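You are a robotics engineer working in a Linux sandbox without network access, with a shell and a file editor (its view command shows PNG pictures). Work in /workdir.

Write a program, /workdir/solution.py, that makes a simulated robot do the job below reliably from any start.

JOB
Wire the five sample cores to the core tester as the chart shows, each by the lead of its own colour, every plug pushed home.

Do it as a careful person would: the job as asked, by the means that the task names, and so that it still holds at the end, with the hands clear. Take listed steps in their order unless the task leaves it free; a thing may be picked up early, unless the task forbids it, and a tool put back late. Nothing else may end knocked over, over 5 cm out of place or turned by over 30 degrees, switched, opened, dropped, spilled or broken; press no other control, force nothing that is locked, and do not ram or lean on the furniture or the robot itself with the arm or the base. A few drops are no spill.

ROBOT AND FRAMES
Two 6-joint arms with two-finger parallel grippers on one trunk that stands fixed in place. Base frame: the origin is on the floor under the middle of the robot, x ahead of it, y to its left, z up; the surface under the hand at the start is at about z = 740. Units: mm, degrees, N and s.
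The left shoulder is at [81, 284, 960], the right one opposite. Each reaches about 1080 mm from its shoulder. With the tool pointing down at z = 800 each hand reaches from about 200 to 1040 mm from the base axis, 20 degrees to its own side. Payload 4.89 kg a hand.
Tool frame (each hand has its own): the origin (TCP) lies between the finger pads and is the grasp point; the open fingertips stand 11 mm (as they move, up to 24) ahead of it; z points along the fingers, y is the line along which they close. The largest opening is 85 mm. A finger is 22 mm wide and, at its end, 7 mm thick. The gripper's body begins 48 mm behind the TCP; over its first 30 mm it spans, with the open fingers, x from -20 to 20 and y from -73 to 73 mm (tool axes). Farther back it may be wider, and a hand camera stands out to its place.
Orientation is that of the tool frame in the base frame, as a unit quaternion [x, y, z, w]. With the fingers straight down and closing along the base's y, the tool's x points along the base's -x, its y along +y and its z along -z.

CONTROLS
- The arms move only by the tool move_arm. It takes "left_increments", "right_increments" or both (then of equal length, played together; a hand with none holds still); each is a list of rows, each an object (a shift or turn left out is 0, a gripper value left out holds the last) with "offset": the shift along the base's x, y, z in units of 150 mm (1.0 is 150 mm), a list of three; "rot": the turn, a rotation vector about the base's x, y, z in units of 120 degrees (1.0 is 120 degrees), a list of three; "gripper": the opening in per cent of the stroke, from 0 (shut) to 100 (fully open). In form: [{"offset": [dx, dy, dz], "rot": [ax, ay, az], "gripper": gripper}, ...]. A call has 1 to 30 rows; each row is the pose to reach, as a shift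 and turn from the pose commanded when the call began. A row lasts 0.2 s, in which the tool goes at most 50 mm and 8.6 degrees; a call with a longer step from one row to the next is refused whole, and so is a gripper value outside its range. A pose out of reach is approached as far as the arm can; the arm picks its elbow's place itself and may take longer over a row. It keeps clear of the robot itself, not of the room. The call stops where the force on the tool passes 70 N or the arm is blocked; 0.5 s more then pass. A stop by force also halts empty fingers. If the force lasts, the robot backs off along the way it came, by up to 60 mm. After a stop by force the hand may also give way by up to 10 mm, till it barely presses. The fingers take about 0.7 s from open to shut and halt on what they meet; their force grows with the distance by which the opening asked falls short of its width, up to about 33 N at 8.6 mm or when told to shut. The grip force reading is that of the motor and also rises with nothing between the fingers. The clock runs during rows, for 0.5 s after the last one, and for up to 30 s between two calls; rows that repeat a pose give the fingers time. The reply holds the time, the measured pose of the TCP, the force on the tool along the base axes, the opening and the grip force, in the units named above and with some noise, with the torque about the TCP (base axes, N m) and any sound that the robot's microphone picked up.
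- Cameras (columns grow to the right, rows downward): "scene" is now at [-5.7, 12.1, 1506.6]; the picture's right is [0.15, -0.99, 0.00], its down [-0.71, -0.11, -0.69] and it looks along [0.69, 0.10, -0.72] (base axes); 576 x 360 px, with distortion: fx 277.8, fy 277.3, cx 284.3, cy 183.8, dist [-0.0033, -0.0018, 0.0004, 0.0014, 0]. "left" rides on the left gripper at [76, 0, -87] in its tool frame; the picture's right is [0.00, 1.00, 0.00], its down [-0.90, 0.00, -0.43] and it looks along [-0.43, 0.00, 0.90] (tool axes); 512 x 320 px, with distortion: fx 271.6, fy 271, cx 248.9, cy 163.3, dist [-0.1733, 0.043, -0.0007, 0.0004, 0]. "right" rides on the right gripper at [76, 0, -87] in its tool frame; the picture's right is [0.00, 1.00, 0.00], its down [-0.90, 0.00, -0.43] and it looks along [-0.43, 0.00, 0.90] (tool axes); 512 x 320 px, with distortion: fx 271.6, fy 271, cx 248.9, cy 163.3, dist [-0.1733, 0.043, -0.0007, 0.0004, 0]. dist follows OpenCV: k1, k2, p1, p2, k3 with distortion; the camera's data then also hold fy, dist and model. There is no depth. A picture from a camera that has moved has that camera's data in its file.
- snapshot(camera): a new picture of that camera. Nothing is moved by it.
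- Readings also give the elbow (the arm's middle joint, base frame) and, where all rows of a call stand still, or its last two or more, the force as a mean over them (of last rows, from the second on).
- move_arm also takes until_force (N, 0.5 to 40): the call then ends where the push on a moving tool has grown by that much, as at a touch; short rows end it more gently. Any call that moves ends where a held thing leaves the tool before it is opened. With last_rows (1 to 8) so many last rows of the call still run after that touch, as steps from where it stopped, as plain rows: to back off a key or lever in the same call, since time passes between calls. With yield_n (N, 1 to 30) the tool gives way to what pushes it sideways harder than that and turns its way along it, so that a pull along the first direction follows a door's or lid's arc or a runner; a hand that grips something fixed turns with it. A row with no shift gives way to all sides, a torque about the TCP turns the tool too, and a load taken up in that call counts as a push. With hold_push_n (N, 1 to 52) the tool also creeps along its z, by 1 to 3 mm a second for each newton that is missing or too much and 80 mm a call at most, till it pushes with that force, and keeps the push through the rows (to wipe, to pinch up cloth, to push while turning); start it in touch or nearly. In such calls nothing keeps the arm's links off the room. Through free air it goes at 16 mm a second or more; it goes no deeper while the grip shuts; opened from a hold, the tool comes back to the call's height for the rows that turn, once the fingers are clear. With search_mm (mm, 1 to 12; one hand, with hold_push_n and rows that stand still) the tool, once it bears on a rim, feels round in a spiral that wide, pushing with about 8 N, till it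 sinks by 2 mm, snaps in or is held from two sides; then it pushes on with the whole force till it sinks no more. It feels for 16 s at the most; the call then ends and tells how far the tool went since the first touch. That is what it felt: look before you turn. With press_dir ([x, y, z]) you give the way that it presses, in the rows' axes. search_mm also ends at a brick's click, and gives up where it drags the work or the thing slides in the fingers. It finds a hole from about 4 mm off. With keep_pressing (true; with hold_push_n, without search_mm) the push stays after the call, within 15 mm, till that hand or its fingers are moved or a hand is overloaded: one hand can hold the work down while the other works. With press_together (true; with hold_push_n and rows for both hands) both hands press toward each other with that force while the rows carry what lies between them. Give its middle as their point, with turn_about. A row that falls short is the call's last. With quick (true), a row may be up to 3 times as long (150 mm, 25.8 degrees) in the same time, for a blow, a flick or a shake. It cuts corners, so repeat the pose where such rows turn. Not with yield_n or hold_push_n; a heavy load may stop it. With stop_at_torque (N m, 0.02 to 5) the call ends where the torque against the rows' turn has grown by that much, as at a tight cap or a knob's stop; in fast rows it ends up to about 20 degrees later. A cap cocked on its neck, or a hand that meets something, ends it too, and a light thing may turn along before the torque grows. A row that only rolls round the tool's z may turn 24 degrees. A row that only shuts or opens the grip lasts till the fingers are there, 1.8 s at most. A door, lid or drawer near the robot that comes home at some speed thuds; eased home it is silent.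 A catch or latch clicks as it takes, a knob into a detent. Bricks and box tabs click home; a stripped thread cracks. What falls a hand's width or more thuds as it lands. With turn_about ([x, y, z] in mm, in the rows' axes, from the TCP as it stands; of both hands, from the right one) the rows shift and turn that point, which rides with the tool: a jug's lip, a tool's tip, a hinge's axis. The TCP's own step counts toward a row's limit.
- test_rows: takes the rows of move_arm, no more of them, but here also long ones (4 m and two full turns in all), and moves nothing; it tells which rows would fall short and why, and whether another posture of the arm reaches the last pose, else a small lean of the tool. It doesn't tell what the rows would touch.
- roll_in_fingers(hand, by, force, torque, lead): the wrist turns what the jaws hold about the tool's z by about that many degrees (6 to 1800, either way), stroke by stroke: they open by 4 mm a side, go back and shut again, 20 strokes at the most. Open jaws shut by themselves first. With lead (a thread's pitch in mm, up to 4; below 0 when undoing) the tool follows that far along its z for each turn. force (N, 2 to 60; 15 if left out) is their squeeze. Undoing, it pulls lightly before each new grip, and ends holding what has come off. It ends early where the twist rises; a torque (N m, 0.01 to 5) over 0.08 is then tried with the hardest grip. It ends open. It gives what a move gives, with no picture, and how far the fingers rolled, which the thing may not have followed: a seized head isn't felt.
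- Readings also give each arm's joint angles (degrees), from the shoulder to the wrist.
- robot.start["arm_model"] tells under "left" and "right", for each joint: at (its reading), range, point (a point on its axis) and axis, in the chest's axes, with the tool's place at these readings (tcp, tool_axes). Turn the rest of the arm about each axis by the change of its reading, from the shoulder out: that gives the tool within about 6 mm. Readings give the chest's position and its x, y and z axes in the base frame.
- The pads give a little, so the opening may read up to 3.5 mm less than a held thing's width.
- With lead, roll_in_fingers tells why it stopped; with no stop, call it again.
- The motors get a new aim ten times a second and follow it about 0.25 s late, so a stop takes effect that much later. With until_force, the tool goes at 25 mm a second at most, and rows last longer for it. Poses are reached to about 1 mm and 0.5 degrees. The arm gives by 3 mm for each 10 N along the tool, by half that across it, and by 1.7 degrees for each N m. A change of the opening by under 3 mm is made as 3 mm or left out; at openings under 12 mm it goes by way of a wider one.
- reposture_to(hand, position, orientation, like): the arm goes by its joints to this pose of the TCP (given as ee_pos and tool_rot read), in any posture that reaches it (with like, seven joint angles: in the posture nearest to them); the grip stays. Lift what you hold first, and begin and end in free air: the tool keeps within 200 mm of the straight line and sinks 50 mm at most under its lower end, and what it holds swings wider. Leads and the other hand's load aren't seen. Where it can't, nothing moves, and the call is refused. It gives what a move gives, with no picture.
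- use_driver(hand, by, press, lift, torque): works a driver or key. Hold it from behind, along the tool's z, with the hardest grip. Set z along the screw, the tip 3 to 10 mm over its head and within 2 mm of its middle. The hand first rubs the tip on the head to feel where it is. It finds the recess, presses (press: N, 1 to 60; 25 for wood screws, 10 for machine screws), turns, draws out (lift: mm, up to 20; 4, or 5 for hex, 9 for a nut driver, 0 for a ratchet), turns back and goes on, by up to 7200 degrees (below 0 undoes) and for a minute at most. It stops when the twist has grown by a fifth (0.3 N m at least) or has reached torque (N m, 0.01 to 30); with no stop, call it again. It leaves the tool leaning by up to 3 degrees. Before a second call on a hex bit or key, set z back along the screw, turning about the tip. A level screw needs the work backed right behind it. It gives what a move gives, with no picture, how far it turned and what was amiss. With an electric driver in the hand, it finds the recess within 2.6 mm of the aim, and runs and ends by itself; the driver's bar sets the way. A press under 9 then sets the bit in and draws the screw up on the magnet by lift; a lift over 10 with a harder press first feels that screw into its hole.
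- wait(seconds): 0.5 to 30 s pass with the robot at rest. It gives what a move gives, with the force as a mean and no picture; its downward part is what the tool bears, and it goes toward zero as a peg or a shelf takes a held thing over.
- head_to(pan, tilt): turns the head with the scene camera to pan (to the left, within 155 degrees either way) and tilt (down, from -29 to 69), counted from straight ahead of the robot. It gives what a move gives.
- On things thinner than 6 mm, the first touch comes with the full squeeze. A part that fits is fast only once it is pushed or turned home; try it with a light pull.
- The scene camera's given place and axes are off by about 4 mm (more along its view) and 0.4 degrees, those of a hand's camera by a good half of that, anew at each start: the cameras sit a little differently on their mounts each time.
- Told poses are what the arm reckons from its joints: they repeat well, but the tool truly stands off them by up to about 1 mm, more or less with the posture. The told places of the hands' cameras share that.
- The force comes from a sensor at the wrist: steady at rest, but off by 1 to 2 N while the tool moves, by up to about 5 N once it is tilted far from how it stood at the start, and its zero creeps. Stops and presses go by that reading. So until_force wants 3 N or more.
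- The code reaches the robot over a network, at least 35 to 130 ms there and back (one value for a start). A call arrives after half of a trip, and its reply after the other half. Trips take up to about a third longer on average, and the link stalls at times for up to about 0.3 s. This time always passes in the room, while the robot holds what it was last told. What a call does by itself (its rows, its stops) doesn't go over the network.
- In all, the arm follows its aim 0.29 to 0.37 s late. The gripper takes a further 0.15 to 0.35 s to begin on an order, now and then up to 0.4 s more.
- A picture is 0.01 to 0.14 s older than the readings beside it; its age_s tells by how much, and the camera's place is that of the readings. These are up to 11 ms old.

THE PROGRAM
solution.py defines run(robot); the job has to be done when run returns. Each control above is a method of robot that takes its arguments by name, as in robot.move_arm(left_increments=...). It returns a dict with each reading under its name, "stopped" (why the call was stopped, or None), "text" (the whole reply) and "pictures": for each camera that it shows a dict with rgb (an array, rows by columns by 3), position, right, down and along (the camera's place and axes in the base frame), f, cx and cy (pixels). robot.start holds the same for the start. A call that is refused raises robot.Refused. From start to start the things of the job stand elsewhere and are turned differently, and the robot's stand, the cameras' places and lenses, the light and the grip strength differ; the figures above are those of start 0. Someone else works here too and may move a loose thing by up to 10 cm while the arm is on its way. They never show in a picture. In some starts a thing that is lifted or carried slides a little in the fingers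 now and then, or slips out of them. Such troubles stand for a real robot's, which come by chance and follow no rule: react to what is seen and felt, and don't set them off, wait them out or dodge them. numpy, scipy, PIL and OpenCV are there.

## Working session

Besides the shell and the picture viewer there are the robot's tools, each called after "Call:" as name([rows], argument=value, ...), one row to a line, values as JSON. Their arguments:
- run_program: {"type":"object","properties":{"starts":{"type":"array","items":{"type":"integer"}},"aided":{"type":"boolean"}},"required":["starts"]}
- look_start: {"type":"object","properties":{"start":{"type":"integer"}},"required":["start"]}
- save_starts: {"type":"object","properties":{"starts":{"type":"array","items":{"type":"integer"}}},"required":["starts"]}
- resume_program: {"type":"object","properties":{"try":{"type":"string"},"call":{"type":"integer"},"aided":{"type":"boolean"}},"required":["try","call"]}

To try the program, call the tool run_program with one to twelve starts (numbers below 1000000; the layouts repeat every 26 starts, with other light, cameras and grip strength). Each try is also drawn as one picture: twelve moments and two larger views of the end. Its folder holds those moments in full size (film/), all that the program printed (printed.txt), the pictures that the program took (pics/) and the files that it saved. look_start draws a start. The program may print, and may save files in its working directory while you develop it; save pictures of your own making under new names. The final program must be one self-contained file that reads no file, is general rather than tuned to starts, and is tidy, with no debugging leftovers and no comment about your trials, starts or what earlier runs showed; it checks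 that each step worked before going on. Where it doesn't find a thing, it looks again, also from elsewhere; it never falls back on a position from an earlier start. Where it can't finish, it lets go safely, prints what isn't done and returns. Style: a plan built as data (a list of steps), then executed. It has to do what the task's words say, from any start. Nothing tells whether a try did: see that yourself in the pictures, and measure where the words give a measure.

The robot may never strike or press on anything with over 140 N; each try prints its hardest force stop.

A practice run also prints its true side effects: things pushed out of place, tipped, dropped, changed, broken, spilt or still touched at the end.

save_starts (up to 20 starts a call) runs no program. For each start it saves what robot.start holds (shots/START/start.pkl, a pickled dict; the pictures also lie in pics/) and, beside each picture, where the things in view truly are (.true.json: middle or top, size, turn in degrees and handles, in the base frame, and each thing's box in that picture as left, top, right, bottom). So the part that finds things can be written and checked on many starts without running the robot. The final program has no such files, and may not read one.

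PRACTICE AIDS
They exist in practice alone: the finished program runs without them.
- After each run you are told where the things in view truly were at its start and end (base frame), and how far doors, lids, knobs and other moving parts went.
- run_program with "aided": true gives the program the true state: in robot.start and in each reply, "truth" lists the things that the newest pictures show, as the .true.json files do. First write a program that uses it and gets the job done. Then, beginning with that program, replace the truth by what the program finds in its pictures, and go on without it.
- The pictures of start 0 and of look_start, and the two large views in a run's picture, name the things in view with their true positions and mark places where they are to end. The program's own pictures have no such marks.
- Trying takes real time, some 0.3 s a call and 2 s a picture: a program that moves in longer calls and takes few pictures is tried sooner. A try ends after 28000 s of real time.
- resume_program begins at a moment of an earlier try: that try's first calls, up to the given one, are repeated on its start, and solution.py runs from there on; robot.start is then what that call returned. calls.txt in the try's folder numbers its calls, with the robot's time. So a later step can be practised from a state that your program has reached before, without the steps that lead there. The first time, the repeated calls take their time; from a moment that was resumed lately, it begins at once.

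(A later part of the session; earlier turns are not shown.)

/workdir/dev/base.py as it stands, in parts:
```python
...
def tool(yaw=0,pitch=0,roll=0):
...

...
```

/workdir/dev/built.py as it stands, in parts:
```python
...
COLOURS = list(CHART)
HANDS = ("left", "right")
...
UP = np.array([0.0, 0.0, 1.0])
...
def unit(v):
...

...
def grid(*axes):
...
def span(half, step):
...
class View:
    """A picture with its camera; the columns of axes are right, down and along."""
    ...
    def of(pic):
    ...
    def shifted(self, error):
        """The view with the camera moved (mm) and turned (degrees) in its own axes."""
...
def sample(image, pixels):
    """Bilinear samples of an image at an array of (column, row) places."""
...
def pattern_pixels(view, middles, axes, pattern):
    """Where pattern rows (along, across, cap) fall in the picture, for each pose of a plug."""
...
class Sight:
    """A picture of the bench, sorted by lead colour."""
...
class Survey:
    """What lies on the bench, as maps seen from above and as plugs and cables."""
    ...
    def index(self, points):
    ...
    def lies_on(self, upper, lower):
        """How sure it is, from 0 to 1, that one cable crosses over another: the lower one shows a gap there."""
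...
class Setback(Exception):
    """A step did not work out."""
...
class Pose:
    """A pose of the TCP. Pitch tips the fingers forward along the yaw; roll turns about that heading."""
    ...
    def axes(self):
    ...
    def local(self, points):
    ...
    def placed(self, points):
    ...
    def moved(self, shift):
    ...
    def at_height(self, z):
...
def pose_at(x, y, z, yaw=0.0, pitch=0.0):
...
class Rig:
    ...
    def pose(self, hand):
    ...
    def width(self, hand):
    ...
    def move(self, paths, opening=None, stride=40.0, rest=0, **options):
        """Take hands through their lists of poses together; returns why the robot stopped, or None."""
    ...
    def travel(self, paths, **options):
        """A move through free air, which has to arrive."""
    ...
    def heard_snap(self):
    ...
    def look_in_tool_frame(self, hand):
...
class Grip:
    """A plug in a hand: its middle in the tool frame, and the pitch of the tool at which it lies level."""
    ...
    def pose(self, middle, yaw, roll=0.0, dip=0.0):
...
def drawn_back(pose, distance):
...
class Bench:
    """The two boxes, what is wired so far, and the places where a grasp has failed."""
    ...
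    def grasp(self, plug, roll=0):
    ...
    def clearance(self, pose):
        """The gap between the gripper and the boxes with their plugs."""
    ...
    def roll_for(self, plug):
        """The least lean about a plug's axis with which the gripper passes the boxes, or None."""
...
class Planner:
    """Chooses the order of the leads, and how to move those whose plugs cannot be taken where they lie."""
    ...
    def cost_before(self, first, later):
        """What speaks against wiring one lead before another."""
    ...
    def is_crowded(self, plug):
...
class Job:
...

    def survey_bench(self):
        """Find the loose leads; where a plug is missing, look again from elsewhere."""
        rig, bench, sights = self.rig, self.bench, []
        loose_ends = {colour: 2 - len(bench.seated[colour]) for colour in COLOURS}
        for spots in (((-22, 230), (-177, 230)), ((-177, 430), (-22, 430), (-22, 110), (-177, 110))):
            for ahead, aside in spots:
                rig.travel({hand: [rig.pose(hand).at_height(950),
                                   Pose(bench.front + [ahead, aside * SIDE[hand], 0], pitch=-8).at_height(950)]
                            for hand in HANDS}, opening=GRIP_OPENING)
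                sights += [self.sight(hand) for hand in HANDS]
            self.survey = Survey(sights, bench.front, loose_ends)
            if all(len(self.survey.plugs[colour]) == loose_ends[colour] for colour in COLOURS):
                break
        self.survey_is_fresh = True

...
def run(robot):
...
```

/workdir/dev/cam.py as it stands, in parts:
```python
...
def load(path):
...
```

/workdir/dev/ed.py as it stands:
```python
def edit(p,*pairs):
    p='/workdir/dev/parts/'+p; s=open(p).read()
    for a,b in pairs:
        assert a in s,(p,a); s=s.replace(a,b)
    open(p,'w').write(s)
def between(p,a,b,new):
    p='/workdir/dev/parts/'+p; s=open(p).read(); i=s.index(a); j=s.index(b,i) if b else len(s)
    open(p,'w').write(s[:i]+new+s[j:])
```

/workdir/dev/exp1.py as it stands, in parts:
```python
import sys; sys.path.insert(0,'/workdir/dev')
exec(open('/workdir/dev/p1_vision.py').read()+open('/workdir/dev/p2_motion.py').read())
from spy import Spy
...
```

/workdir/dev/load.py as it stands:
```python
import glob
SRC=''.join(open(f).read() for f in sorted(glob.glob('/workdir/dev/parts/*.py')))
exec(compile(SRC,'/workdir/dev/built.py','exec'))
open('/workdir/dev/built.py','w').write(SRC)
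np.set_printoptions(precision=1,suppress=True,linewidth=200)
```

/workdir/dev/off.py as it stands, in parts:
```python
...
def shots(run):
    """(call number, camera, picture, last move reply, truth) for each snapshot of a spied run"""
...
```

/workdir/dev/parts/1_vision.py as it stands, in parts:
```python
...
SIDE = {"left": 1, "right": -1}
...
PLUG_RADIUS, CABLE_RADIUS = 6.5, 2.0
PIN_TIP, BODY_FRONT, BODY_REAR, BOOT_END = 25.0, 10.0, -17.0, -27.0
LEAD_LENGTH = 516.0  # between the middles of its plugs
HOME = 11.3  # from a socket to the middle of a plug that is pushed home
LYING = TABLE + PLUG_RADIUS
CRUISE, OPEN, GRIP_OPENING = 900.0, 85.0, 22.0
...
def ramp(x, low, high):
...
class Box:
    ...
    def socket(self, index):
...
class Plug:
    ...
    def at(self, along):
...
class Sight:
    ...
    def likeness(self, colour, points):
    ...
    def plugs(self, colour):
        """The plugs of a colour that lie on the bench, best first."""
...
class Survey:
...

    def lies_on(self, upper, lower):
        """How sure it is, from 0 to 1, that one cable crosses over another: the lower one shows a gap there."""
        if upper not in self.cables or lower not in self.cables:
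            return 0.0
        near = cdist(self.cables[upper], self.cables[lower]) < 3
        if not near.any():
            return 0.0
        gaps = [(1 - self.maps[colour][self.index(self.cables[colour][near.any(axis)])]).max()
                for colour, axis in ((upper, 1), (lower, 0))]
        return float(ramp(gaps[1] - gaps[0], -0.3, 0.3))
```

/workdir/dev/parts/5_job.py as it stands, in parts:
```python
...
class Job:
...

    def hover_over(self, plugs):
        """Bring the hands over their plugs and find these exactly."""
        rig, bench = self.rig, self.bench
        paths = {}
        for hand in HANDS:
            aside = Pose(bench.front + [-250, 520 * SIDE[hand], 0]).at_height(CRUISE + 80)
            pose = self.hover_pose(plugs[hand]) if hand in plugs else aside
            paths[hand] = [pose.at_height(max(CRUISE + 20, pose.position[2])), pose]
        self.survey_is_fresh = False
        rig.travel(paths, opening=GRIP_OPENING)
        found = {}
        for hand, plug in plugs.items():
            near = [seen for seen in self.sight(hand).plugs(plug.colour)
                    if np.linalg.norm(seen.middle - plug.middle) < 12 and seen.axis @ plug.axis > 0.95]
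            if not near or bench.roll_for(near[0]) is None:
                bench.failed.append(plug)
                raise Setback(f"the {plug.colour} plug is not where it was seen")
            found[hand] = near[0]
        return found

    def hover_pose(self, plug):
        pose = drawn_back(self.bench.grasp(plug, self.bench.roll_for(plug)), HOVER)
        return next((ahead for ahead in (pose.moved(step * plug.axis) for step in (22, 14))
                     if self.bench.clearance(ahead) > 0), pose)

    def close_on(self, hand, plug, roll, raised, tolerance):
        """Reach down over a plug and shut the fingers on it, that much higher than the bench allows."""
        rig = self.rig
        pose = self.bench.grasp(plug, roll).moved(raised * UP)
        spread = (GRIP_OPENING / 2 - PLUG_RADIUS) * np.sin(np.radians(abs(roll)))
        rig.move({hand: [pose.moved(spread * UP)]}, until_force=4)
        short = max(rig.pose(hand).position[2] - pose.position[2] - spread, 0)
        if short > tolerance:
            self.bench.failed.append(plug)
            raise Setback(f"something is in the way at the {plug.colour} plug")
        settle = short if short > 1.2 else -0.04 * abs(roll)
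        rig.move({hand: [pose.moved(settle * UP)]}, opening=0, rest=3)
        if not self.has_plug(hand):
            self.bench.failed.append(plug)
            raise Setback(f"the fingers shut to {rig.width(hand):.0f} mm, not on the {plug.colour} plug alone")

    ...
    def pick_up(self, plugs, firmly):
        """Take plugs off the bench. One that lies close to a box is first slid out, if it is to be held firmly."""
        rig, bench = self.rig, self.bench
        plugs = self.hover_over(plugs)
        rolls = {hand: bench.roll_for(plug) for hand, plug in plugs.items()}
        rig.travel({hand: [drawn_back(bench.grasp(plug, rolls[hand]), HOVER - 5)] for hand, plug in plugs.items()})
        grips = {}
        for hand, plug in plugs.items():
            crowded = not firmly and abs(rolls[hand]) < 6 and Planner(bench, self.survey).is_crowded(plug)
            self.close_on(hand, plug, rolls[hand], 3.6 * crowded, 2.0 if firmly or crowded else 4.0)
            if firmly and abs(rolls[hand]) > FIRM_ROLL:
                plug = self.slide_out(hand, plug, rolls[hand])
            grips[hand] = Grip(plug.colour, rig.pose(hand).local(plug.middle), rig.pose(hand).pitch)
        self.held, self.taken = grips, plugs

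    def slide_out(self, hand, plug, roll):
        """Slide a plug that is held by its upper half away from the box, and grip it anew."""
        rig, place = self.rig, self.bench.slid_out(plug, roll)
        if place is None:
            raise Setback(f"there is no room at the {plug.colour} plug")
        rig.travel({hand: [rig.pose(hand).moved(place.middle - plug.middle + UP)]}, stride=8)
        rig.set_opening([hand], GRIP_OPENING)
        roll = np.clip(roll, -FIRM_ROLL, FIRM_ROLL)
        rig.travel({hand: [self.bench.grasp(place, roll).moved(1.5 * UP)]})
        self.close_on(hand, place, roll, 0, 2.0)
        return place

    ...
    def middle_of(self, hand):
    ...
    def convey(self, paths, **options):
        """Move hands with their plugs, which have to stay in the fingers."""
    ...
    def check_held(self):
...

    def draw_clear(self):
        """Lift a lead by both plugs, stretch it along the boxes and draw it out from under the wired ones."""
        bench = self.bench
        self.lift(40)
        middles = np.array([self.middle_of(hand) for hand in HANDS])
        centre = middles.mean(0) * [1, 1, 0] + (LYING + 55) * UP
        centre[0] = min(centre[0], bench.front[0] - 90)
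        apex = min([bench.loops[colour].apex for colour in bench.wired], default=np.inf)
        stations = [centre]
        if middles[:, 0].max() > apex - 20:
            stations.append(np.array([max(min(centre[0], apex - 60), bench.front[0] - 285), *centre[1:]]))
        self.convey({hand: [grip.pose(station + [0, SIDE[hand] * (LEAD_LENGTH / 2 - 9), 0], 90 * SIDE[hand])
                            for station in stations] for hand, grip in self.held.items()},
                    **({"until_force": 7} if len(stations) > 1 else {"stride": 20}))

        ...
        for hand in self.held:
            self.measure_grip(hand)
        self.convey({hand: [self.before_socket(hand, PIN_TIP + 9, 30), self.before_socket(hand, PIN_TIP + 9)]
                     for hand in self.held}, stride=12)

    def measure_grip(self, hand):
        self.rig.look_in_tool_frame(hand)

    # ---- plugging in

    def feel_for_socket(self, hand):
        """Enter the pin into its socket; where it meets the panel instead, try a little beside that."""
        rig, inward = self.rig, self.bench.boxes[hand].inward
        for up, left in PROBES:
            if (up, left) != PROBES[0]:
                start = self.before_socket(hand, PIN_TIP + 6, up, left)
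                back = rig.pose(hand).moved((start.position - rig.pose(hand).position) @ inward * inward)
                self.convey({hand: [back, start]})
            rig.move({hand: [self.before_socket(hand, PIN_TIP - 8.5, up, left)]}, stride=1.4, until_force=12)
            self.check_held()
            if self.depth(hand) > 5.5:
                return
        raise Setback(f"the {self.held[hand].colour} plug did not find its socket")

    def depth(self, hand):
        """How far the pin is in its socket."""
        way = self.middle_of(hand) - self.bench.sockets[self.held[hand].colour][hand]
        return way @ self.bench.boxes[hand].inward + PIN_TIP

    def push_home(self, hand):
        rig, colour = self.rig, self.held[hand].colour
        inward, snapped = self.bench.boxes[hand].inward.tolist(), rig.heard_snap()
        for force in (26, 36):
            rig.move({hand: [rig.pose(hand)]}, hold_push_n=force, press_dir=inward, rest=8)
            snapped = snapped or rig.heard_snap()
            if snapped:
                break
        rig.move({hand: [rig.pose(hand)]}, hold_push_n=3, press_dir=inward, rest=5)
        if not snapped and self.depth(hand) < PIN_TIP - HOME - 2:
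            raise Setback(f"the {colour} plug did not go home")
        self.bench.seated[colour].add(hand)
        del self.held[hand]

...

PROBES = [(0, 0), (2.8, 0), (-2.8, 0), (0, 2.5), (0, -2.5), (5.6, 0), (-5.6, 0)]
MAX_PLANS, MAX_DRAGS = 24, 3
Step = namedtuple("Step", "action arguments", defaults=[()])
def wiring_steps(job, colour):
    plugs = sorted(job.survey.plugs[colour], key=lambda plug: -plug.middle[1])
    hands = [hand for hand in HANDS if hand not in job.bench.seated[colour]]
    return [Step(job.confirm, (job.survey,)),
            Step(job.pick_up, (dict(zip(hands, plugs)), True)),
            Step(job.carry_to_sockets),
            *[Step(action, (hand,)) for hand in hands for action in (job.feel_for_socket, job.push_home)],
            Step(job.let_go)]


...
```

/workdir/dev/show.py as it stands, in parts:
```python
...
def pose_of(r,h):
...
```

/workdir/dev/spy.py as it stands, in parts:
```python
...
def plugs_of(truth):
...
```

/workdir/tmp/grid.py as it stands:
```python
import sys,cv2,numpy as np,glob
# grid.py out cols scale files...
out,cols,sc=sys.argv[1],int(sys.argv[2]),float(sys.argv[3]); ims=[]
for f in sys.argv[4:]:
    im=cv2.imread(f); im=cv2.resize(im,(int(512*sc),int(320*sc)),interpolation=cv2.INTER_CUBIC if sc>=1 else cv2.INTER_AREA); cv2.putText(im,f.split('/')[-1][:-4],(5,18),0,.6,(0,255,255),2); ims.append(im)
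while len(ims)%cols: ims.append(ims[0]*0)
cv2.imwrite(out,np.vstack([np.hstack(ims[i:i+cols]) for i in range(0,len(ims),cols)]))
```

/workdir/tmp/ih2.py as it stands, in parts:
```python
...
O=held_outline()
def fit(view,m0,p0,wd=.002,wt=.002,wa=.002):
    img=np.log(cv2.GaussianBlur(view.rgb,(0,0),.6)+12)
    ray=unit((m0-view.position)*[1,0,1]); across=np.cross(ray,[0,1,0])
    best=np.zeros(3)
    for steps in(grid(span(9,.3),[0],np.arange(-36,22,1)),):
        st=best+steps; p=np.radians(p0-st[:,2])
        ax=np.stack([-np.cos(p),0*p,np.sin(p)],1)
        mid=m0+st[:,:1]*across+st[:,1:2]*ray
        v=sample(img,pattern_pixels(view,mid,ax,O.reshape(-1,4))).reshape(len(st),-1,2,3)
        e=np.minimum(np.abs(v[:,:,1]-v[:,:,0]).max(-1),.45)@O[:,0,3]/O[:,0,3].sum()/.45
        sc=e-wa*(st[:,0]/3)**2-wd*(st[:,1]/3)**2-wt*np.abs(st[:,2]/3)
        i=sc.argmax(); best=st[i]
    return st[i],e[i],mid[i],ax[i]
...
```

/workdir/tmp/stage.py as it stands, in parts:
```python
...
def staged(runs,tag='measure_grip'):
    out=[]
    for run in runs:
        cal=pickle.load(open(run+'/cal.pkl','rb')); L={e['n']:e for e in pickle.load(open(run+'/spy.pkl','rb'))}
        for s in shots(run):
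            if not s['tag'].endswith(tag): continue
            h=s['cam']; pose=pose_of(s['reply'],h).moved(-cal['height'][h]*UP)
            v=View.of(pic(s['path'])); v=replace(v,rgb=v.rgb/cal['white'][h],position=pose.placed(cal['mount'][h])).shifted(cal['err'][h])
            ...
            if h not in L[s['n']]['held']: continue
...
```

View /workdir/tmp/a.png

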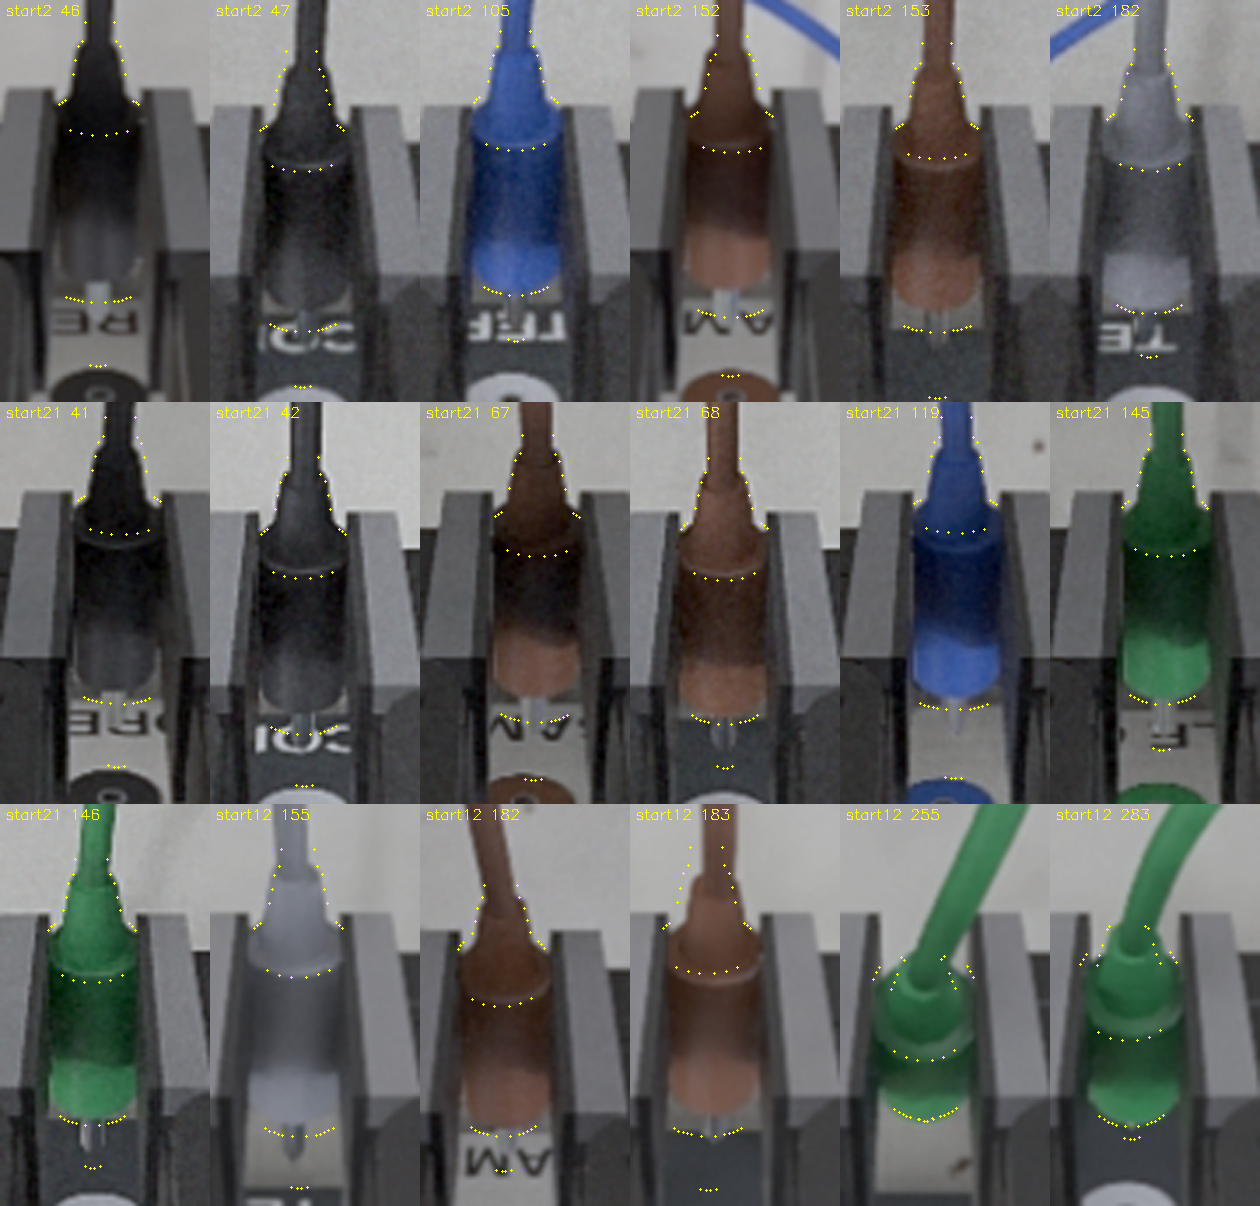

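```bash
cd /workdir; ls runs/012_start7/pics | grep -E "^(17[0-9]|19[0-9])_.*png" | tr '\n' ' '; P=runs/012_start7/pics; python tmp/grid.py tmp/b.png 2 1.2 $P/173_left.png $P/174_right.png $P/170_left.png $P/171_right.png 2>&1 | tail -1
```

```text
170_left.png 171_right.png 173_left.png 174_right.png 177_left.png 178_right.png 
```

View /workdir/tmp/b.png

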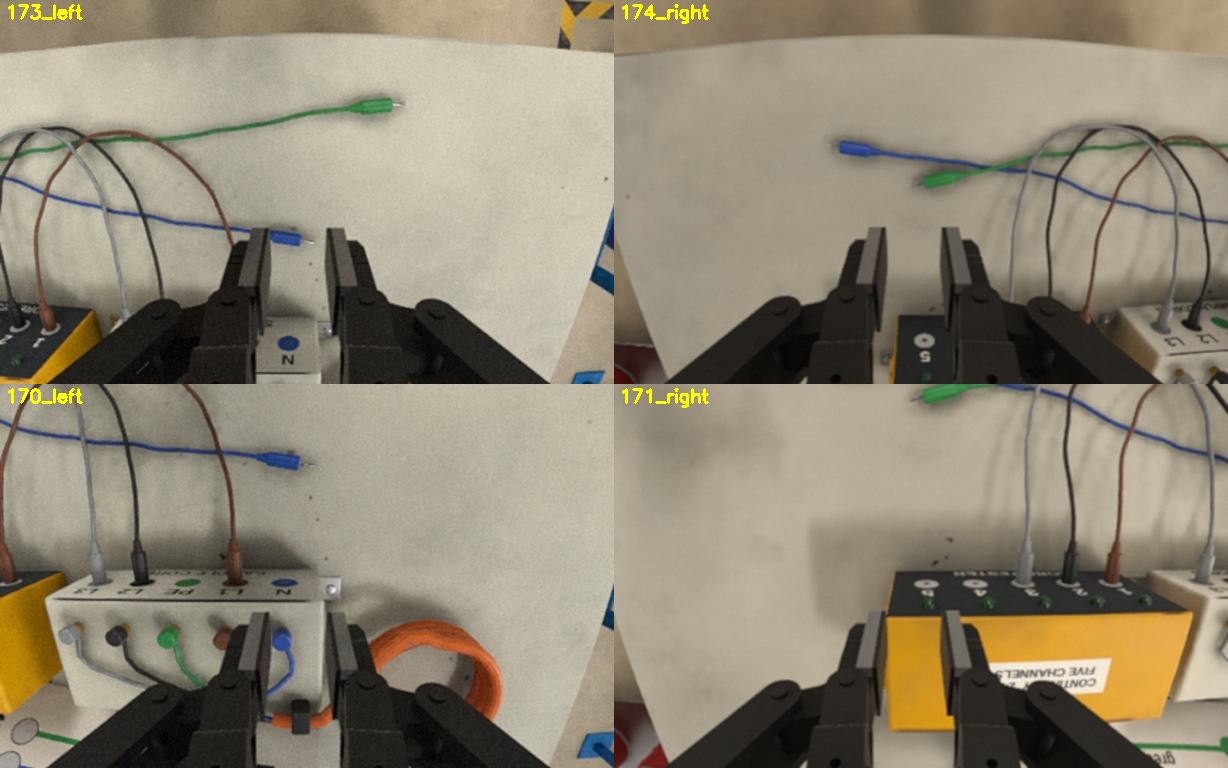

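```bash
cd /workdir; cat > dev/replay.py <<'E'
"""Rebuilds the bench and a survey from a spied run."""
import sys,pickle,glob; sys.path.insert(0,'/workdir/dev')
from load import *; from off import *; from spy import plugs_of; from show import pose_of
def view_of(s,cal):
    h=s['cam']; pose=pose_of(s['reply'],h).moved(-cal['height'][h]*UP); v=View.of(pic(s['path']))
    return replace(v,rgb=v.rgb/cal['white'][h],position=pose.placed(cal['mount'][h])).shifted(cal['err'][h])
def bench_of(cal,wired=()):
    b=Bench(cal['boxes'],{'blue':0,'brown':1,'green':2,'black':3,'grey':4})
    for c in wired: b.seated[c]=set(HANDS)
    return b
def survey_of(run,a,b,wired=()):
    cal=pickle.load(open(run+'/cal.pkl','rb')); bench=bench_of(cal,wired)
    sights=[Sight(view_of(s,cal),bench.boxes.values()) for s in shots(run) if a<=s['n']<=b]
    return bench,Survey(sights,bench.front,{c:0 if c in wired else 2 for c in COLOURS})
E
python - <<'E'
import sys; sys.path.insert(0,'dev')
from replay import *
b,s=survey_of('runs/012_start7',56,61); P=Planner(b,s); print(P.order)
for a,c in combinations(COLOURS,2):
    if s.lies_on(a,c) or s.lies_on(c,a): print(a,'on',c,round(s.lies_on(a,c),2))
print(P.cost_before('blue','green'),P.cost_before('green','blue'))
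near=cdist(s.cables['green'],s.cables['blue'])<3
for c,ax in(('green',1),('blue',0)):
    i=s.index(s.cables[c][near.any(ax)]); print(c,s.maps['green'][i].round(2),s.maps['blue'][i].round(2))
E
cat > tmp/ih3.py <<'E'
exec(open('tmp/ih2.py').read().split("def fit(")[0])
def fit(view,m0,p0,O,k=.18):
    img=np.log(cv2.GaussianBlur(view.rgb,(0,0),.6)+12)
    ray=unit((m0-view.position)*[1,0,1]); a0=np.array([-np.cos(np.radians(p0)),0,np.sin(np.radians(p0))])
    st=grid(span(12,.3),np.arange(-36,22,1)); p=np.radians(p0-st[:,1])
    ax=np.stack([-np.cos(p),0*p,np.sin(p)],1)
    mid=m0+st[:,:1]*a0-k*np.abs(st[:,1:])*ray
    v=sample(img,pattern_pixels(view,mid,ax,O.reshape(-1,4))).reshape(len(st),-1,2,3)
    e=np.minimum(np.abs(v[:,:,1]-v[:,:,0]).max(-1),.45)@O[:,0,3]/O[:,0,3].sum()/.45
    sc=e-.003*np.abs(st[:,0])-.002*np.abs(st[:,1]); w=np.maximum(sc-sc.max()+.02,0); w/=w.sum()
    return w@st,e.max(),w@mid
for grow in(0,.3,.5):
  O2=O.copy(); O2[...,0]+=grow*np.sign(O2[...,0]); E=[]
  for s in S:
    if not s['run'].startswith('runs/012') or s['colour']=='brown': continue
    t=s['truth']; R=pose_at(0,0,0,pitch=s['pitch']).axes.T
    d=(s['pose'].local(t[1])-s['middle'])@R; tt=t[3]-90-(s['pose'].pitch-s['pitch'])
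    st,e,mid=fit(s['view'],s['middle'],s['pitch'],O2)
    f=(mid-s['middle'])@R; tip=f+25*np.array([np.cos(np.radians(st[1])),0,np.sin(np.radians(st[1]))]); ttip=d+25*np.array([np.cos(np.radians(tt)),0,np.sin(np.radians(tt))])
    E.append([*(tip-ttip)[[0,2]],st[1]-tt])
    if grow==.3 and (np.abs(E[-1]).max()>2 or abs(tt)>3): print(s['run'][5:],s['n'],s['hand'][0],s['colour'],'true',d[[0,2]],round(tt),'fit',f[[0,2]],st[1].round(1),'%.2f'%e,'tip err',np.array(E[-1]))
  E=np.array(E); print(grow,np.median(E,0),E.std(0))
E
python tmp/ih3.py
```

```text
('black', 'brown', 'grey', 'blue', 'green')
brown on black 0.0
brown on blue 1.0
black on blue 1.0
black on green 1.0
blue on green 0.5
3.566814911744463 5.695249653133477
green [0.  0.  0.1 0.6 0.8 0.9 0.9 0.9 0.9 0.9 0.9] [0. 0. 0. 0. 0. 0. 0. 0. 0. 0. 0.]
blue [0.  0.  0.  0.1 0.2 0.5 0.7 0.9 0.9 0.9 0.1 0. ] [0.6 0.7 0.5 0.3 0.1 0.  0.  0.  0.  0.  0.1 0.4]
0 [1.2 0.1 0.6] [1.1 1.5 3.9]
012_start12 63 r black true [-4.  -0.1] 0 fit [-2.7  0.4] -2.9 0.91 tip err [ 1.2 -0.9 -3. ]
012_start12 155 r grey true [-1.1  0.4] 1 fit [1.1 1. ] 7.9 0.57 tip err [1.9 3.7 7.2]
012_start12 255 r green true [-3.3  5.8] -27 fit [0.4 2.9] -22.7 0.73 tip err [ 4.4 -1.2  4.2]
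012_start12 283 r green true [-1.5  3.6] -19 fit [1.5 2.2] -16.8 0.73 tip err [ 3.2 -0.6  2. ]
012_start12 315 r green true [-2.3  3. ] -19 fit [-0.   2.1] -16.5 0.76 tip err [2.6 0.1 2.2]
012_start12 347 r green true [-2.1  2.9] -19 fit [-1.3  1.8] 0.8 0.69 tip err [ 2.2  7.3 19.8]
012_start12 379 r green true [-1.7  3.1] -20 fit [0.5 2.1] -16.7 0.83 tip err [2.6 0.3 3. ]
012_start12 411 r green true [-2.4  3.2] -19 fit [-1.1  2.1] -2.8 0.70 tip err [ 2.7  5.9 16.2]
012_start12 443 r green true [-1.8  3.1] -19 fit [0.6 2. ] -12.8 0.71 tip err [3.2 1.6 6.3]
012_start3 101 l black true [-0.9 -0.2] 0 fit [-0.3  0.5] -4.0 0.69 tip err [ 0.5 -1.  -4. ]
012_start5 111 r green true [-2.  -0.4] 1 fit [-1.4  0.2] -1.6 0.81 tip err [ 0.6 -0.4 -2.6]
0.3 [ 1.2 -0.2 -0.3] [1.  1.8 4.6]
0.5 [ 1.1 -0.4 -0.8] [1.  2.3 5.9]
```

```bash
cd /workdir; python - <<'E'
import sys; sys.path.insert(0,'dev')
from ed import *
between('1_vision.py','    def lies_on(self',None,'''    def lies_on(self, upper, lower):
        """How sure it is, from 0 to 1, that one cable crosses over another, hiding a piece of it."""
        if upper not in self.cables or lower not in self.cables:
            return 0.0
        near = cdist(self.cables[upper], self.cables[lower]) < 3
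        if not near.any():
            return 0.0
        on_upper, on_lower = self.index(self.cables[upper][near.any(1)]), self.index(self.cables[lower][near.any(0)])
        lead = self.maps[upper] - self.maps[lower]
        return float(ramp(lead[on_lower].max() + lead[on_upper].min(), -0.3, 0.3))


# ---------------------------------------------------------------- plugs in the fingers and in the sockets

def held_outline():
    """Pairs of pattern rows, one on either side of an edge that a plug shows between the fingers."""
    def rim(place, radius, sign, offsets, weight):
        caps = [(t, sign * np.sqrt(radius ** 2 - t ** 2)) for t in np.r_[offsets, np.negative(offsets)]]
        return [[(place + k * c / radius, t + 0.6 * k * t / radius, c, weight) for k in (-1, 1)] for t, c in caps]

    flanks = [[(place, side * (radius + 0.6 * k), 0, 0.6) for k in (-1, 1)]
              for place, radius in ((-23, 3.7), (-25, 3.3), (BOOT_END, 2.9), (-30.5, CABLE_RADIUS)) for side in (-1, 1)]
    return np.array(rim(BODY_FRONT, PLUG_RADIUS, 1, [1, 2.4, 3, 3.6, 4.2, 4.8], 1)
                    + rim(BODY_REAR, PLUG_RADIUS, -1, [4.8, 5.2, 5.6], 1)
                    + rim(BODY_REAR, PLUG_RADIUS, 1, [1, 2.5, 4], 0.6)
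                    + rim(BOOT_END, 2.8, -1, [2.3], 1) + rim(PIN_TIP - 1.5, 1.9, 1, [0.3, 1.2], 1) + flanks)


HELD_OUTLINE = held_outline()


def level_axis(pitch):
    """The direction, in the tool frame, that lies level at a pitch of the tool."""
    a = np.radians(pitch)
    return np.stack([-np.cos(a), 0 * a, np.sin(a)], -1)


def fit_held_plug(views, middle, pitch):
    """The middle of a held plug in the tool frame and the pitch at which it lies level, starting from a guess.

    Only edges that stay the same in all views count. A plug that lay tilted on the bench sits higher in the fingers.
    """
    slides, tilts = grid(span(12, 0.3), np.arange(-36.0, 22)).T
    sight = unit((middle - views[0].position) * [1, 0, 1])
    middles = middle + np.outer(slides, level_axis(pitch)) - np.outer(0.2 * np.abs(tilts), sight)
    edges = []
    for view in views:
        pixels = pattern_pixels(view, middles, level_axis(pitch - tilts), HELD_OUTLINE.reshape(-1, 4))
        shades = sample(np.log(cv2.GaussianBlur(view.rgb, (0, 0), 0.6) + 12), pixels).reshape(len(middles), -1, 2, 3)
        edges.append(ramp(np.abs(shades[:, :, 1] - shades[:, :, 0]).max(-1), 0, 0.45))
    scores = (np.average(np.min(edges, axis=0), axis=1, weights=HELD_OUTLINE[:, 0, 3])
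              - 0.003 * np.abs(slides) - 0.002 * np.abs(tilts))
    best = scores.argmax()
    weights = np.maximum(scores - scores[best] + 0.02, 0) * (np.abs(tilts - tilts[best]) < 5)
    slide, tilt = (np.average(values, weights=weights) for values in (slides, tilts))
    if abs(slide) < 2.5 and abs(tilt) < 5:
        return middle, pitch
    return np.average(middles, axis=0, weights=weights), pitch - tilt


def standing_out(sight, plug):
    """How far a plug stands back from where it should be, by its width along its length; None if none is seen."""
    places, shifts = np.arange(-50, -4.0, 0.5), np.arange(-2, 14, 0.25)
    across = span(9, 0.5)[:, None] * np.cross(UP, plug.axis)
    widths = sight.likeness(plug.colour, plug.at(places)[:, None] + across).sum(1) * 0.5
    models = np.interp(places + shifts[:, None], [BOOT_END - 1, BOOT_END + 1, BODY_REAR - 1, BODY_REAR + 1], [4, 6, 9, 13])
    match = unit(models - models.mean(1, keepdims=True)) @ unit(widths - widths.mean() + 1e-6)
    return float(shifts[match.argmax()]) if match.max() > 0.8 and np.ptp(widths) > 4 else None
''')
between('5_job.py','    def hover_over(self','    def hover_pose','''    def hover_over(self, plugs):
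        """Bring the hands over their plugs, and an idle one out of the way."""
        paths = {}
        for hand in HANDS:
            aside = Pose(self.bench.front + [-250, 520 * SIDE[hand], 0]).at_height(CRUISE + 80)
            pose = self.hover_pose(plugs[hand]) if hand in plugs else aside
            paths[hand] = [pose.at_height(max(CRUISE + 20, pose.position[2])), pose]
        self.survey_is_fresh = False
        self.rig.travel(paths, opening=GRIP_OPENING)

    def locate(self, hand, plug):
        """Find a plug exactly, from just above it."""
        for seen in self.sight(hand).plugs(plug.colour):
            if (np.linalg.norm(seen.middle - plug.middle) < 18 and seen.axis @ plug.axis > 0.93
                    and self.bench.roll_for(seen) is not None):
                return seen
        raise self.failure(plug, "is not where it was seen")

    def failure(self, plug, reason):
        """Note the place where a plug could not be taken well."""
        self.bench.failed.append(plug)
        return Setback(f"the {plug.colour} plug {reason}")

''')
edit('5_job.py',('''            self.bench.failed.append(plug)
            raise Setback(f"something is in the way at the {plug.colour} plug")
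''','''            raise self.failure(plug, "has something in the way beside it")
'''),('''            self.bench.failed.append(plug)
            raise Setback(f"the fingers shut to {rig.width(hand):.0f} mm, not on the {plug.colour} plug alone")
''','''            raise self.failure(plug, f"is not held alone: the fingers shut to {rig.width(hand):.0f} mm")
'''),('raise Setback(f"there is no room at the {plug.colour} plug")','raise self.failure(plug, "has no room beside it")'))
between('5_job.py','        plugs = self.hover_over(plugs)','    def slide_out','''        self.hover_over(plugs)
        grips = {}
        for hand in sorted(plugs, key=lambda hand: -abs(bench.roll_for(plugs[hand]))):
            plug = self.locate(hand, plugs[hand])
            roll = bench.roll_for(plug)
            rig.travel({hand: [drawn_back(bench.grasp(plug, roll), HOVER - 5)]})
            crowded = not firmly and abs(roll) < 6 and Planner(bench, self.survey).is_crowded(plug)
            self.close_on(hand, plug, roll, 3.6 * crowded, 2.0 if firmly or crowded else 4.0)
            if firmly and abs(roll) > FIRM_ROLL:
                plug = self.slide_out(hand, plug, roll)
            grips[hand] = Grip(plug.colour, rig.pose(hand).local(plug.middle), rig.pose(hand).pitch)
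            self.taken[hand] = plug
        self.held = {hand: grips[hand] for hand in plugs}

''')
between('5_job.py','    def draw_clear','    # ---- plugging in','''    def tug(self, paths):
        """Move the plugs as far as their lead follows easily; returns whether they got there."""
        stopped = self.rig.move(paths, **({"until_force": 7} if self.bench.wired else {"stride": 20}))
        self.check_held()
        return not stopped

    def draw_clear(self):
        """Stretch a lead along the boxes, draw it out from under the wired ones and raise it over them."""
        bench = self.bench
        middles = np.array([self.middle_of(hand) for hand in HANDS])
        centre = middles.mean(0) * [1, 1, 0] + (LYING + 55) * UP
        centre[0] = min(centre[0], bench.front[0] - 90)
        apex = min([bench.loops[colour].apex for colour in bench.wired], default=np.inf)
        stations = [centre]
        if middles[:, 0].max() > apex - 20:
            stations.append(np.array([max(min(centre[0], apex - 60), bench.front[0] - 285), *centre[1:]]))
        paths = {hand: [grip.pose(station + [0, SIDE[hand] * (LEAD_LENGTH / 2 - 9), 0], 90 * SIDE[hand])
                        for station in stations] for hand, grip in self.held.items()}
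        if self.tug(paths):
            self.tug({hand: [path[-1].moved(40 * UP), self.before_socket(hand, 220, 125)] for hand, path in paths.items()})

    def before_socket(self, hand, back, up=0.0, left=0.0, dip=0.0):
        """The pose in which the middle of the plug in a hand is so far from its socket."""
        grip, box = self.held[hand], self.bench.boxes[hand]
        middle = self.bench.sockets[grip.colour][hand] - back * box.inward + up * UP + left * box.leftward
        return grip.pose(middle, box.yaw, dip=dip)

    def measure_grips(self):
        """See how the plugs sit in the fingers, against two stretches of bench."""
        views = {hand: [] for hand in self.held}
        for back, up in ((135, 50), (105, 40)):
            self.convey({hand: [self.before_socket(hand, back, up, dip=grip.pitch + 12)]
                         for hand, grip in self.held.items()}, until_force=12)
            for hand in self.held:
                views[hand].append(self.rig.look_in_tool_frame(hand))
        for hand, grip in self.held.items():
            middle, pitch = fit_held_plug(views[hand], grip.middle, grip.pitch)
            usable = max(pitch, 2.0)
            self.held[hand] = Grip(grip.colour, middle + PIN_TIP * (level_axis(pitch) - level_axis(usable)), usable)
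            if usable - pitch > 9 or self.bench.clearance(self.before_socket(hand, HOME)) < -3:
                raise self.failure(self.taken[hand], "sits badly in the fingers")

    def line_up(self):
        self.convey({hand: [self.before_socket(hand, PIN_TIP + 11, 30), self.before_socket(hand, PIN_TIP + 11)]
                     for hand in self.held}, stride=12)

''')
between('5_job.py','    def feel_for_socket','    def depth','''    def feel_for_socket(self, hand):
        """Enter the pin into its socket; where it meets the panel instead, try a little beside that."""
        rig, inward = self.rig, self.bench.boxes[hand].inward
        for attempt, (up, left) in enumerate(PROBES):
            if attempt:
                start = self.before_socket(hand, PIN_TIP + 6, up, left)
                back = rig.pose(hand).moved((start.position - rig.pose(hand).position) @ inward * inward)
                self.convey({hand: [back, start]})
            rig.move({hand: [self.before_socket(hand, PIN_TIP - 8.5, up, left)]}, stride=1.4, until_force=12)
            self.check_held()
            if self.depth(hand) > 5.5:
                return
            if not attempt:
                self.learn_from_touch(hand)
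        raise self.failure(self.taken[hand], "did not find its socket")

    def learn_from_touch(self, hand):
        """The pin is on the panel: that tells the plug's place along the line of sight, which the camera does not."""
        grip = self.held[hand]
        sight = unit(grip.middle - self.rig.mount[hand])
        self.held[hand] = replace(grip, middle=grip.middle - sight * self.depth(hand) / (sight @ level_axis(grip.pitch)))

''')
edit('5_job.py',('''        inward, snapped = self.bench.boxes[hand].inward.tolist(), rig.heard_snap()
''','''        inward = self.bench.boxes[hand].inward.tolist()
'''),("snapped = snapped or rig.heard_snap()","snapped = rig.heard_snap()"),
('raise Setback(f"the {colour} plug did not go home")','raise self.failure(self.taken[hand], "did not go home")'),
("PROBES = [(0, 0), (2.8, 0)","PROBES = [(0, 0), (0, 0), (2.8, 0)"),
('''            Step(job.carry_to_sockets),
            *[Step(action, (hand,)) for hand in hands for action in (job.feel_for_socket, job.push_home)],
''','''            Step(job.lift, (40,)),
            Step(job.draw_clear) if len(hands) == 2 else Step(job.lift, (45,)),
            Step(job.measure_grips),
            Step(job.line_up),
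            *[Step(action, (hand,)) for action in (job.feel_for_socket, job.push_home) for hand in hands],
'''))
E
python - <<'E'
import sys; sys.path.insert(0,'/workdir/dev')
from replay import *
b,s=survey_of('runs/012_start7',56,61); P=Planner(b,s); print(P.order)
for a,c in combinations(COLOURS,2):
    if s.lies_on(a,c) or s.lies_on(c,a): print(a,'on',c,round(s.lies_on(a,c),2))
for run in sorted(glob.glob('runs/01[12]_*')):
    cal=pickle.load(open(run+'/cal.pkl','rb')); bench=bench_of(cal)
    for s in shots(run):
        if s['tag']!='inspect': continue
        h=s['cam']; box=bench.boxes[h]; sight=Sight(view_of(s,cal),bench.boxes.values())
        print(run,h,[standing_out(sight,Plug(c,bench.sockets[c][h]-HOME*box.inward,box.inward)) for c in COLOURS],s['path'])
E
```

```text
('black', 'brown', 'grey', 'green', 'blue')
brown on black 0.0
brown on blue 1.0
black on blue 1.0
black on green 1.0
blue on green 0.0
runs/012_start3 left [None, None, None, None, None] runs/012_start3/pics/280_left
runs/012_start3 right [None, None, None, None, None] runs/012_start3/pics/281_right
runs/012_start5 left [None, None, None, None, None] runs/012_start5/pics/274_left
runs/012_start5 right [None, None, None, None, None] runs/012_start5/pics/275_right
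```

```bash
cd /workdir; python tmp/grid.py tmp/b.png 2 1.2 runs/012_start3/pics/280_left.png runs/012_start3/pics/281_right.png
```

```text
(no output)
```

View /workdir/tmp/b.png

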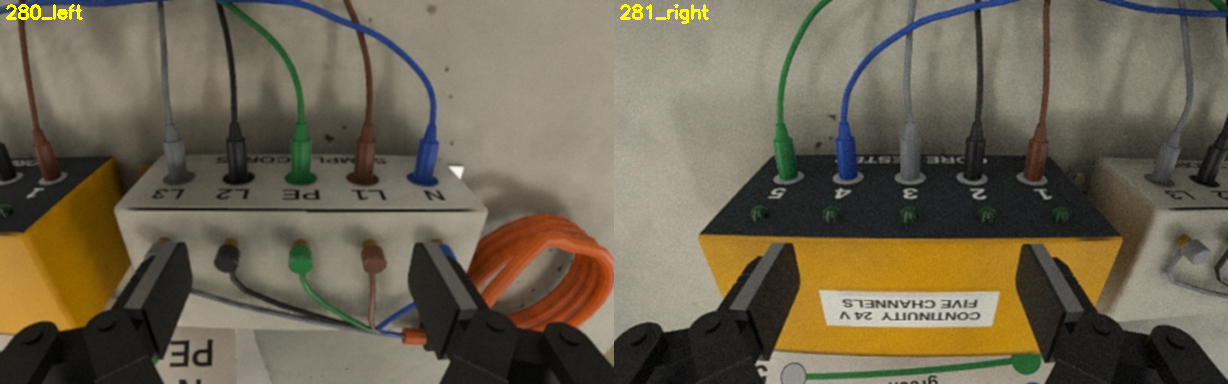

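```bash
cd /workdir; python - <<'E'
import sys; sys.path.insert(0,'/workdir/dev')
from ed import *
edit('1_vision.py',("np.arange(-50, -4.0, 0.5)","np.arange(-50, -9.0, 0.5)"))
from replay import *
from collections import defaultdict
R=defaultdict(list)
for run in sorted(glob.glob('runs/01[12]_*')):
    cal=pickle.load(open(run+'/cal.pkl','rb')); bench=bench_of(cal)
    for s in shots(run):
        if not s['tag'].endswith('survey_bench') or s['reply'][s['cam']+'_ee_pos'][0]<800 or s['n']>280: continue
        h=s['cam']; box=bench.boxes[h]; T=[t for t in plugs_of(s['truth']) if t[1][2]>780]
        if not T: continue
        sight=Sight(view_of(s,cal),bench.boxes.values())
        for c in COLOURS:
            p=Plug(c,bench.sockets[c][h]-HOME*box.inward,box.inward)
            there=any(np.linalg.norm(t[1]-p.middle)<5 for t in T)
            R[c,h,there].append(standing_out(sight,p))
for k in sorted(R): print(k,R[k] if k[2] else [x for x in R[k] if x is not None])
E
```

```text
('black', 'left', False) []
('black', 'left', True) [None, None, None, None, None, None, 7.25, 3.25, 2.0, 1.75, None, None, None, None, None, None, None, None, None, None, None, None, None, None, None, None, None, None, None, 2.25, None, None, None, None, None, None, None]
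('black', 'right', False) []
('black', 'right', True) [-0.75, -0.75, 0.0, -0.25, -0.5, 0.25, 0.25, 0.0, -2.0, -0.75, 0.25, 0.5, 0.25, 0.0, -0.25, 0.25, 0.5, -0.25, 0.0, -2.0, -0.5, -0.25, -0.5, 0.5, 0.0, 0.0, -1.5, None, -0.25, 0.25, 0.0, 0.0, -1.25, -1.0, -0.25, -0.75, 0.0]
('blue', 'left', False) []
('blue', 'left', True) [0.75, -0.25, 0.25, 0.5, 0.25, 0.25, 0.25, 0.25, 0.25, 0.75, 0.75, 0.75, 0.75, 1.25]
('blue', 'right', False) []
('blue', 'right', True) [0.25, 0.75, 0.25, 0.25, 0.25, 1.25, 0.75, 0.75, 0.75, 0.75, 0.75, 1.25, 1.25, 1.75]
('brown', 'left', False) []
('brown', 'left', True) [5.25, 3.25, 3.25, 2.75, 3.25, 1.25, 1.25, 1.75, 1.0, 1.25, 3.25, 2.75, 4.75, 3.25, 2.75, 4.75, 3.25, 2.25, 2.25, 4.75]
('brown', 'right', False) []
('brown', 'right', True) [0.25, 0.25, 0.25, 0.75, 0.5, 1.25, 1.5, 1.25, 1.25, 0.75, 0.25, 0.25, 1.25, 1.25, 1.25, 0.75, 0.75, 1.0, 1.25, 1.25]
('green', 'left', False) []
('green', 'left', True) [0.25, 0.75, 0.75, 1.25, 0.75, 1.25]
('green', 'right', False) []
('green', 'right', True) [0.25, 0.0, 0.75, -0.25, 0.25]
('grey', 'left', False) []
('grey', 'left', True) [0.25, 0.25, 0.25, 0.25, 0.75, 0.25, 0.25, -0.25, 0.25, -0.75, 0.25, 0.75, 0.75, 0.25, 0.0, 0.25, 0.25, -1.25, 0.25, 0.75]
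('grey', 'right', False) []
('grey', 'right', True) [-0.25, 0.75, 0.25, 0.75, 0.25, 1.25, 1.25, 0.75, 0.25, 0.25, 0.75, -0.25, 0.25, 0.75, 0.25, -0.25, -0.25, 0.75, 0.25, 0.75]
```

```bash
cd /workdir; python - <<'E'
import sys; sys.path.insert(0,'/workdir/dev')
from ed import *
between('1_vision.py','def standing_out',None,'''def standing_out(view, plug):
    """How far a plug stands back from where it should be, going by its flanks; None if no plug shows there."""
    places = np.arange(-33.5, -8)
    radii = np.interp(places, [BOOT_END - 0.1, BOOT_END, BODY_REAR - 0.1, BODY_REAR], [CABLE_RADIUS, 2.8, 4.7, PLUG_RADIUS])
    pattern = np.array([(place, side * (radius + step), 0)
                        for place, radius in zip(places, radii) for side in (-1, 1) for step in (-0.7, 0.7)])
    shifts = grid(np.arange(-2, 14, 0.5), span(1.2, 0.3))
    middles = plug.at(-shifts[:, 0]) + np.outer(shifts[:, 1], np.cross(UP, plug.axis))
    pixels = pattern_pixels(view, middles, np.tile(plug.axis, (len(middles), 1)), pattern)
    shades = sample(np.log(view.rgb + 12), pixels).reshape(len(middles), -1, 2, 3)
    scores = np.linalg.norm(np.mean(shades[:, :, 1] - shades[:, :, 0], axis=1), axis=-1)
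    return float(shifts[scores.argmax(), 0]) if scores.max() > 0.1 else None
''')
from replay import *
from collections import defaultdict
R=defaultdict(list)
for run in sorted(glob.glob('runs/01[12]_*')):
    cal=pickle.load(open(run+'/cal.pkl','rb')); bench=bench_of(cal)
    for s in shots(run):
        if s['tag']!='inspect' and (not s['tag'].endswith('survey_bench') or s['reply'][s['cam']+'_ee_pos'][0]<800 or s['n']>280): continue
        h=s['cam']; box=bench.boxes[h]; T=[t for t in plugs_of(s['truth']) if t[1][2]>780]
        if not T: continue
        v=view_of(s,cal)
        for c in COLOURS:
            p=Plug(c,bench.sockets[c][h]-HOME*box.inward,box.inward)
            there=any(np.linalg.norm(t[1]-p.middle)<5 for t in T)
            R[s['tag']=='inspect',c,h,there].append(standing_out(v,p))
for k in sorted(R): print(k,*(R[k] if k[3] else [x for x in R[k] if x is not None]))
E
```

```text
(False, 'black', 'left', False)
(False, 'black', 'left', True) 0.0 0.0 -0.5 -1.5 -0.5 -0.5 0.0 0.0 -0.5 -0.5 0.5 0.0 -0.5 0.0 0.0 0.0 0.0 0.0 0.0 0.0 -2.0 -1.0 0.0 -1.0 -0.5 0.5 0.0 0.5 -1.0 -0.5 -0.5 -0.5 -0.5 -0.5 -1.0 -0.5 -0.5
(False, 'black', 'right', False)
(False, 'black', 'right', True) -0.5 -0.5 -0.5 -0.5 -1.0 -0.5 0.5 0.0 0.5 0.0 0.5 0.0 0.0 0.5 0.0 0.5 0.0 0.5 0.0 0.0 -1.0 -1.0 -0.5 -0.5 -0.5 0.0 -0.5 -0.5 -1.0 -0.5 -1.0 0.0 -0.5 -1.0 -0.5 -1.0 -0.5
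(False, 'blue', 'left', False)
(False, 'blue', 'left', True) 0.5 -0.5 0.0 0.0 1.0 0.0 0.0 0.0 1.0 0.5 0.0 0.0 0.5 0.5
(False, 'blue', 'right', False)
(False, 'blue', 'right', True) -0.5 0.0 -0.5 0.0 -0.5 1.0 1.0 0.5 0.5 -0.5 -0.5 -1.0 -0.5 0.0
(False, 'brown', 'left', False)
(False, 'brown', 'left', True) 13.5 8.0 12.5 6.5 1.0 0.0 0.5 0.5 0.0 0.5 1.0 1.5 5.5 5.0 4.0 5.5 5.0 5.0 7.5 6.5
(False, 'brown', 'right', False)
(False, 'brown', 'right', True) -0.5 -0.5 0.0 1.0 1.0 1.0 1.5 1.0 1.0 0.0 0.0 -0.5 -0.5 -0.5 -0.5 -1.5 -0.5 -0.5 -0.5 -0.5
(False, 'green', 'left', False)
(False, 'green', 'left', True) 0.5 2.5 0.5 1.0 1.0 1.5
(False, 'green', 'right', False)
(False, 'green', 'right', True) 0.0 0.0 1.0 0.0 0.0
(False, 'grey', 'left', False)
(False, 'grey', 'left', True) None 0.5 2.5 1.5 None None 5.0 None 13.5 7.5 7.0 None -2.0 None None None None None None None
(False, 'grey', 'right', False)
(False, 'grey', 'right', True) None 12.5 -2.0 -2.0 -2.0 -2.0 -2.0 -2.0 None -2.0 None -2.0 -2.0 -2.0 -2.0 -2.0 -2.0 -2.0 -2.0 -2.0
(True, 'black', 'left', True) 0.0 0.5
(True, 'black', 'right', True) 0.0 0.5
(True, 'blue', 'left', True) -1.0 0.0
(True, 'blue', 'right', True) -0.5 0.5
(True, 'brown', 'left', True) 1.5 13.5
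(True, 'brown', 'right', True) 0.0 1.0
(True, 'green', 'left', True) 1.5 13.5
(True, 'green', 'right', True) -0.5 0.0
(True, 'grey', 'left', True) -2.0 -2.0
(True, 'grey', 'right', True) -2.0 0.0
```

```bash
cd /workdir; python - <<'E'
import sys; sys.path.insert(0,'/workdir/dev')
from replay import *
rows=[]
for run,k in(('runs/012_start3',-1),('runs/012_start5',-1),('runs/012_start5',0),('runs/012_start12',-1)):
    cal=pickle.load(open(run+'/cal.pkl','rb')); bench=bench_of(cal)
    c=[s for s in shots(run) if s['cam']=='left' and (s['tag']=='inspect' if k==0 else s['tag'].endswith('survey_bench') and s['reply']['left_ee_pos'][0]>800 and s['n']<280)]
    s=c[k]; v=view_of(s,cal); g=Sight(v,bench.boxes.values())
    a=np.clip(v.rgb[...,::-1],0,255); m=np.stack([g.maps['black'],g.maps['grey'],g.maps['brown']],-1)*255+(~g.mask)[...,None]*40
    rows.append(np.hstack([a[90:220,100:400],m[90:220,100:400]]))
cv2.imwrite('tmp/a.png',cv2.resize(np.vstack(rows).clip(0,255).astype(np.uint8),None,fx=2,fy=2,interpolation=cv2.INTER_CUBIC))
E
```

```text
(no output)
```

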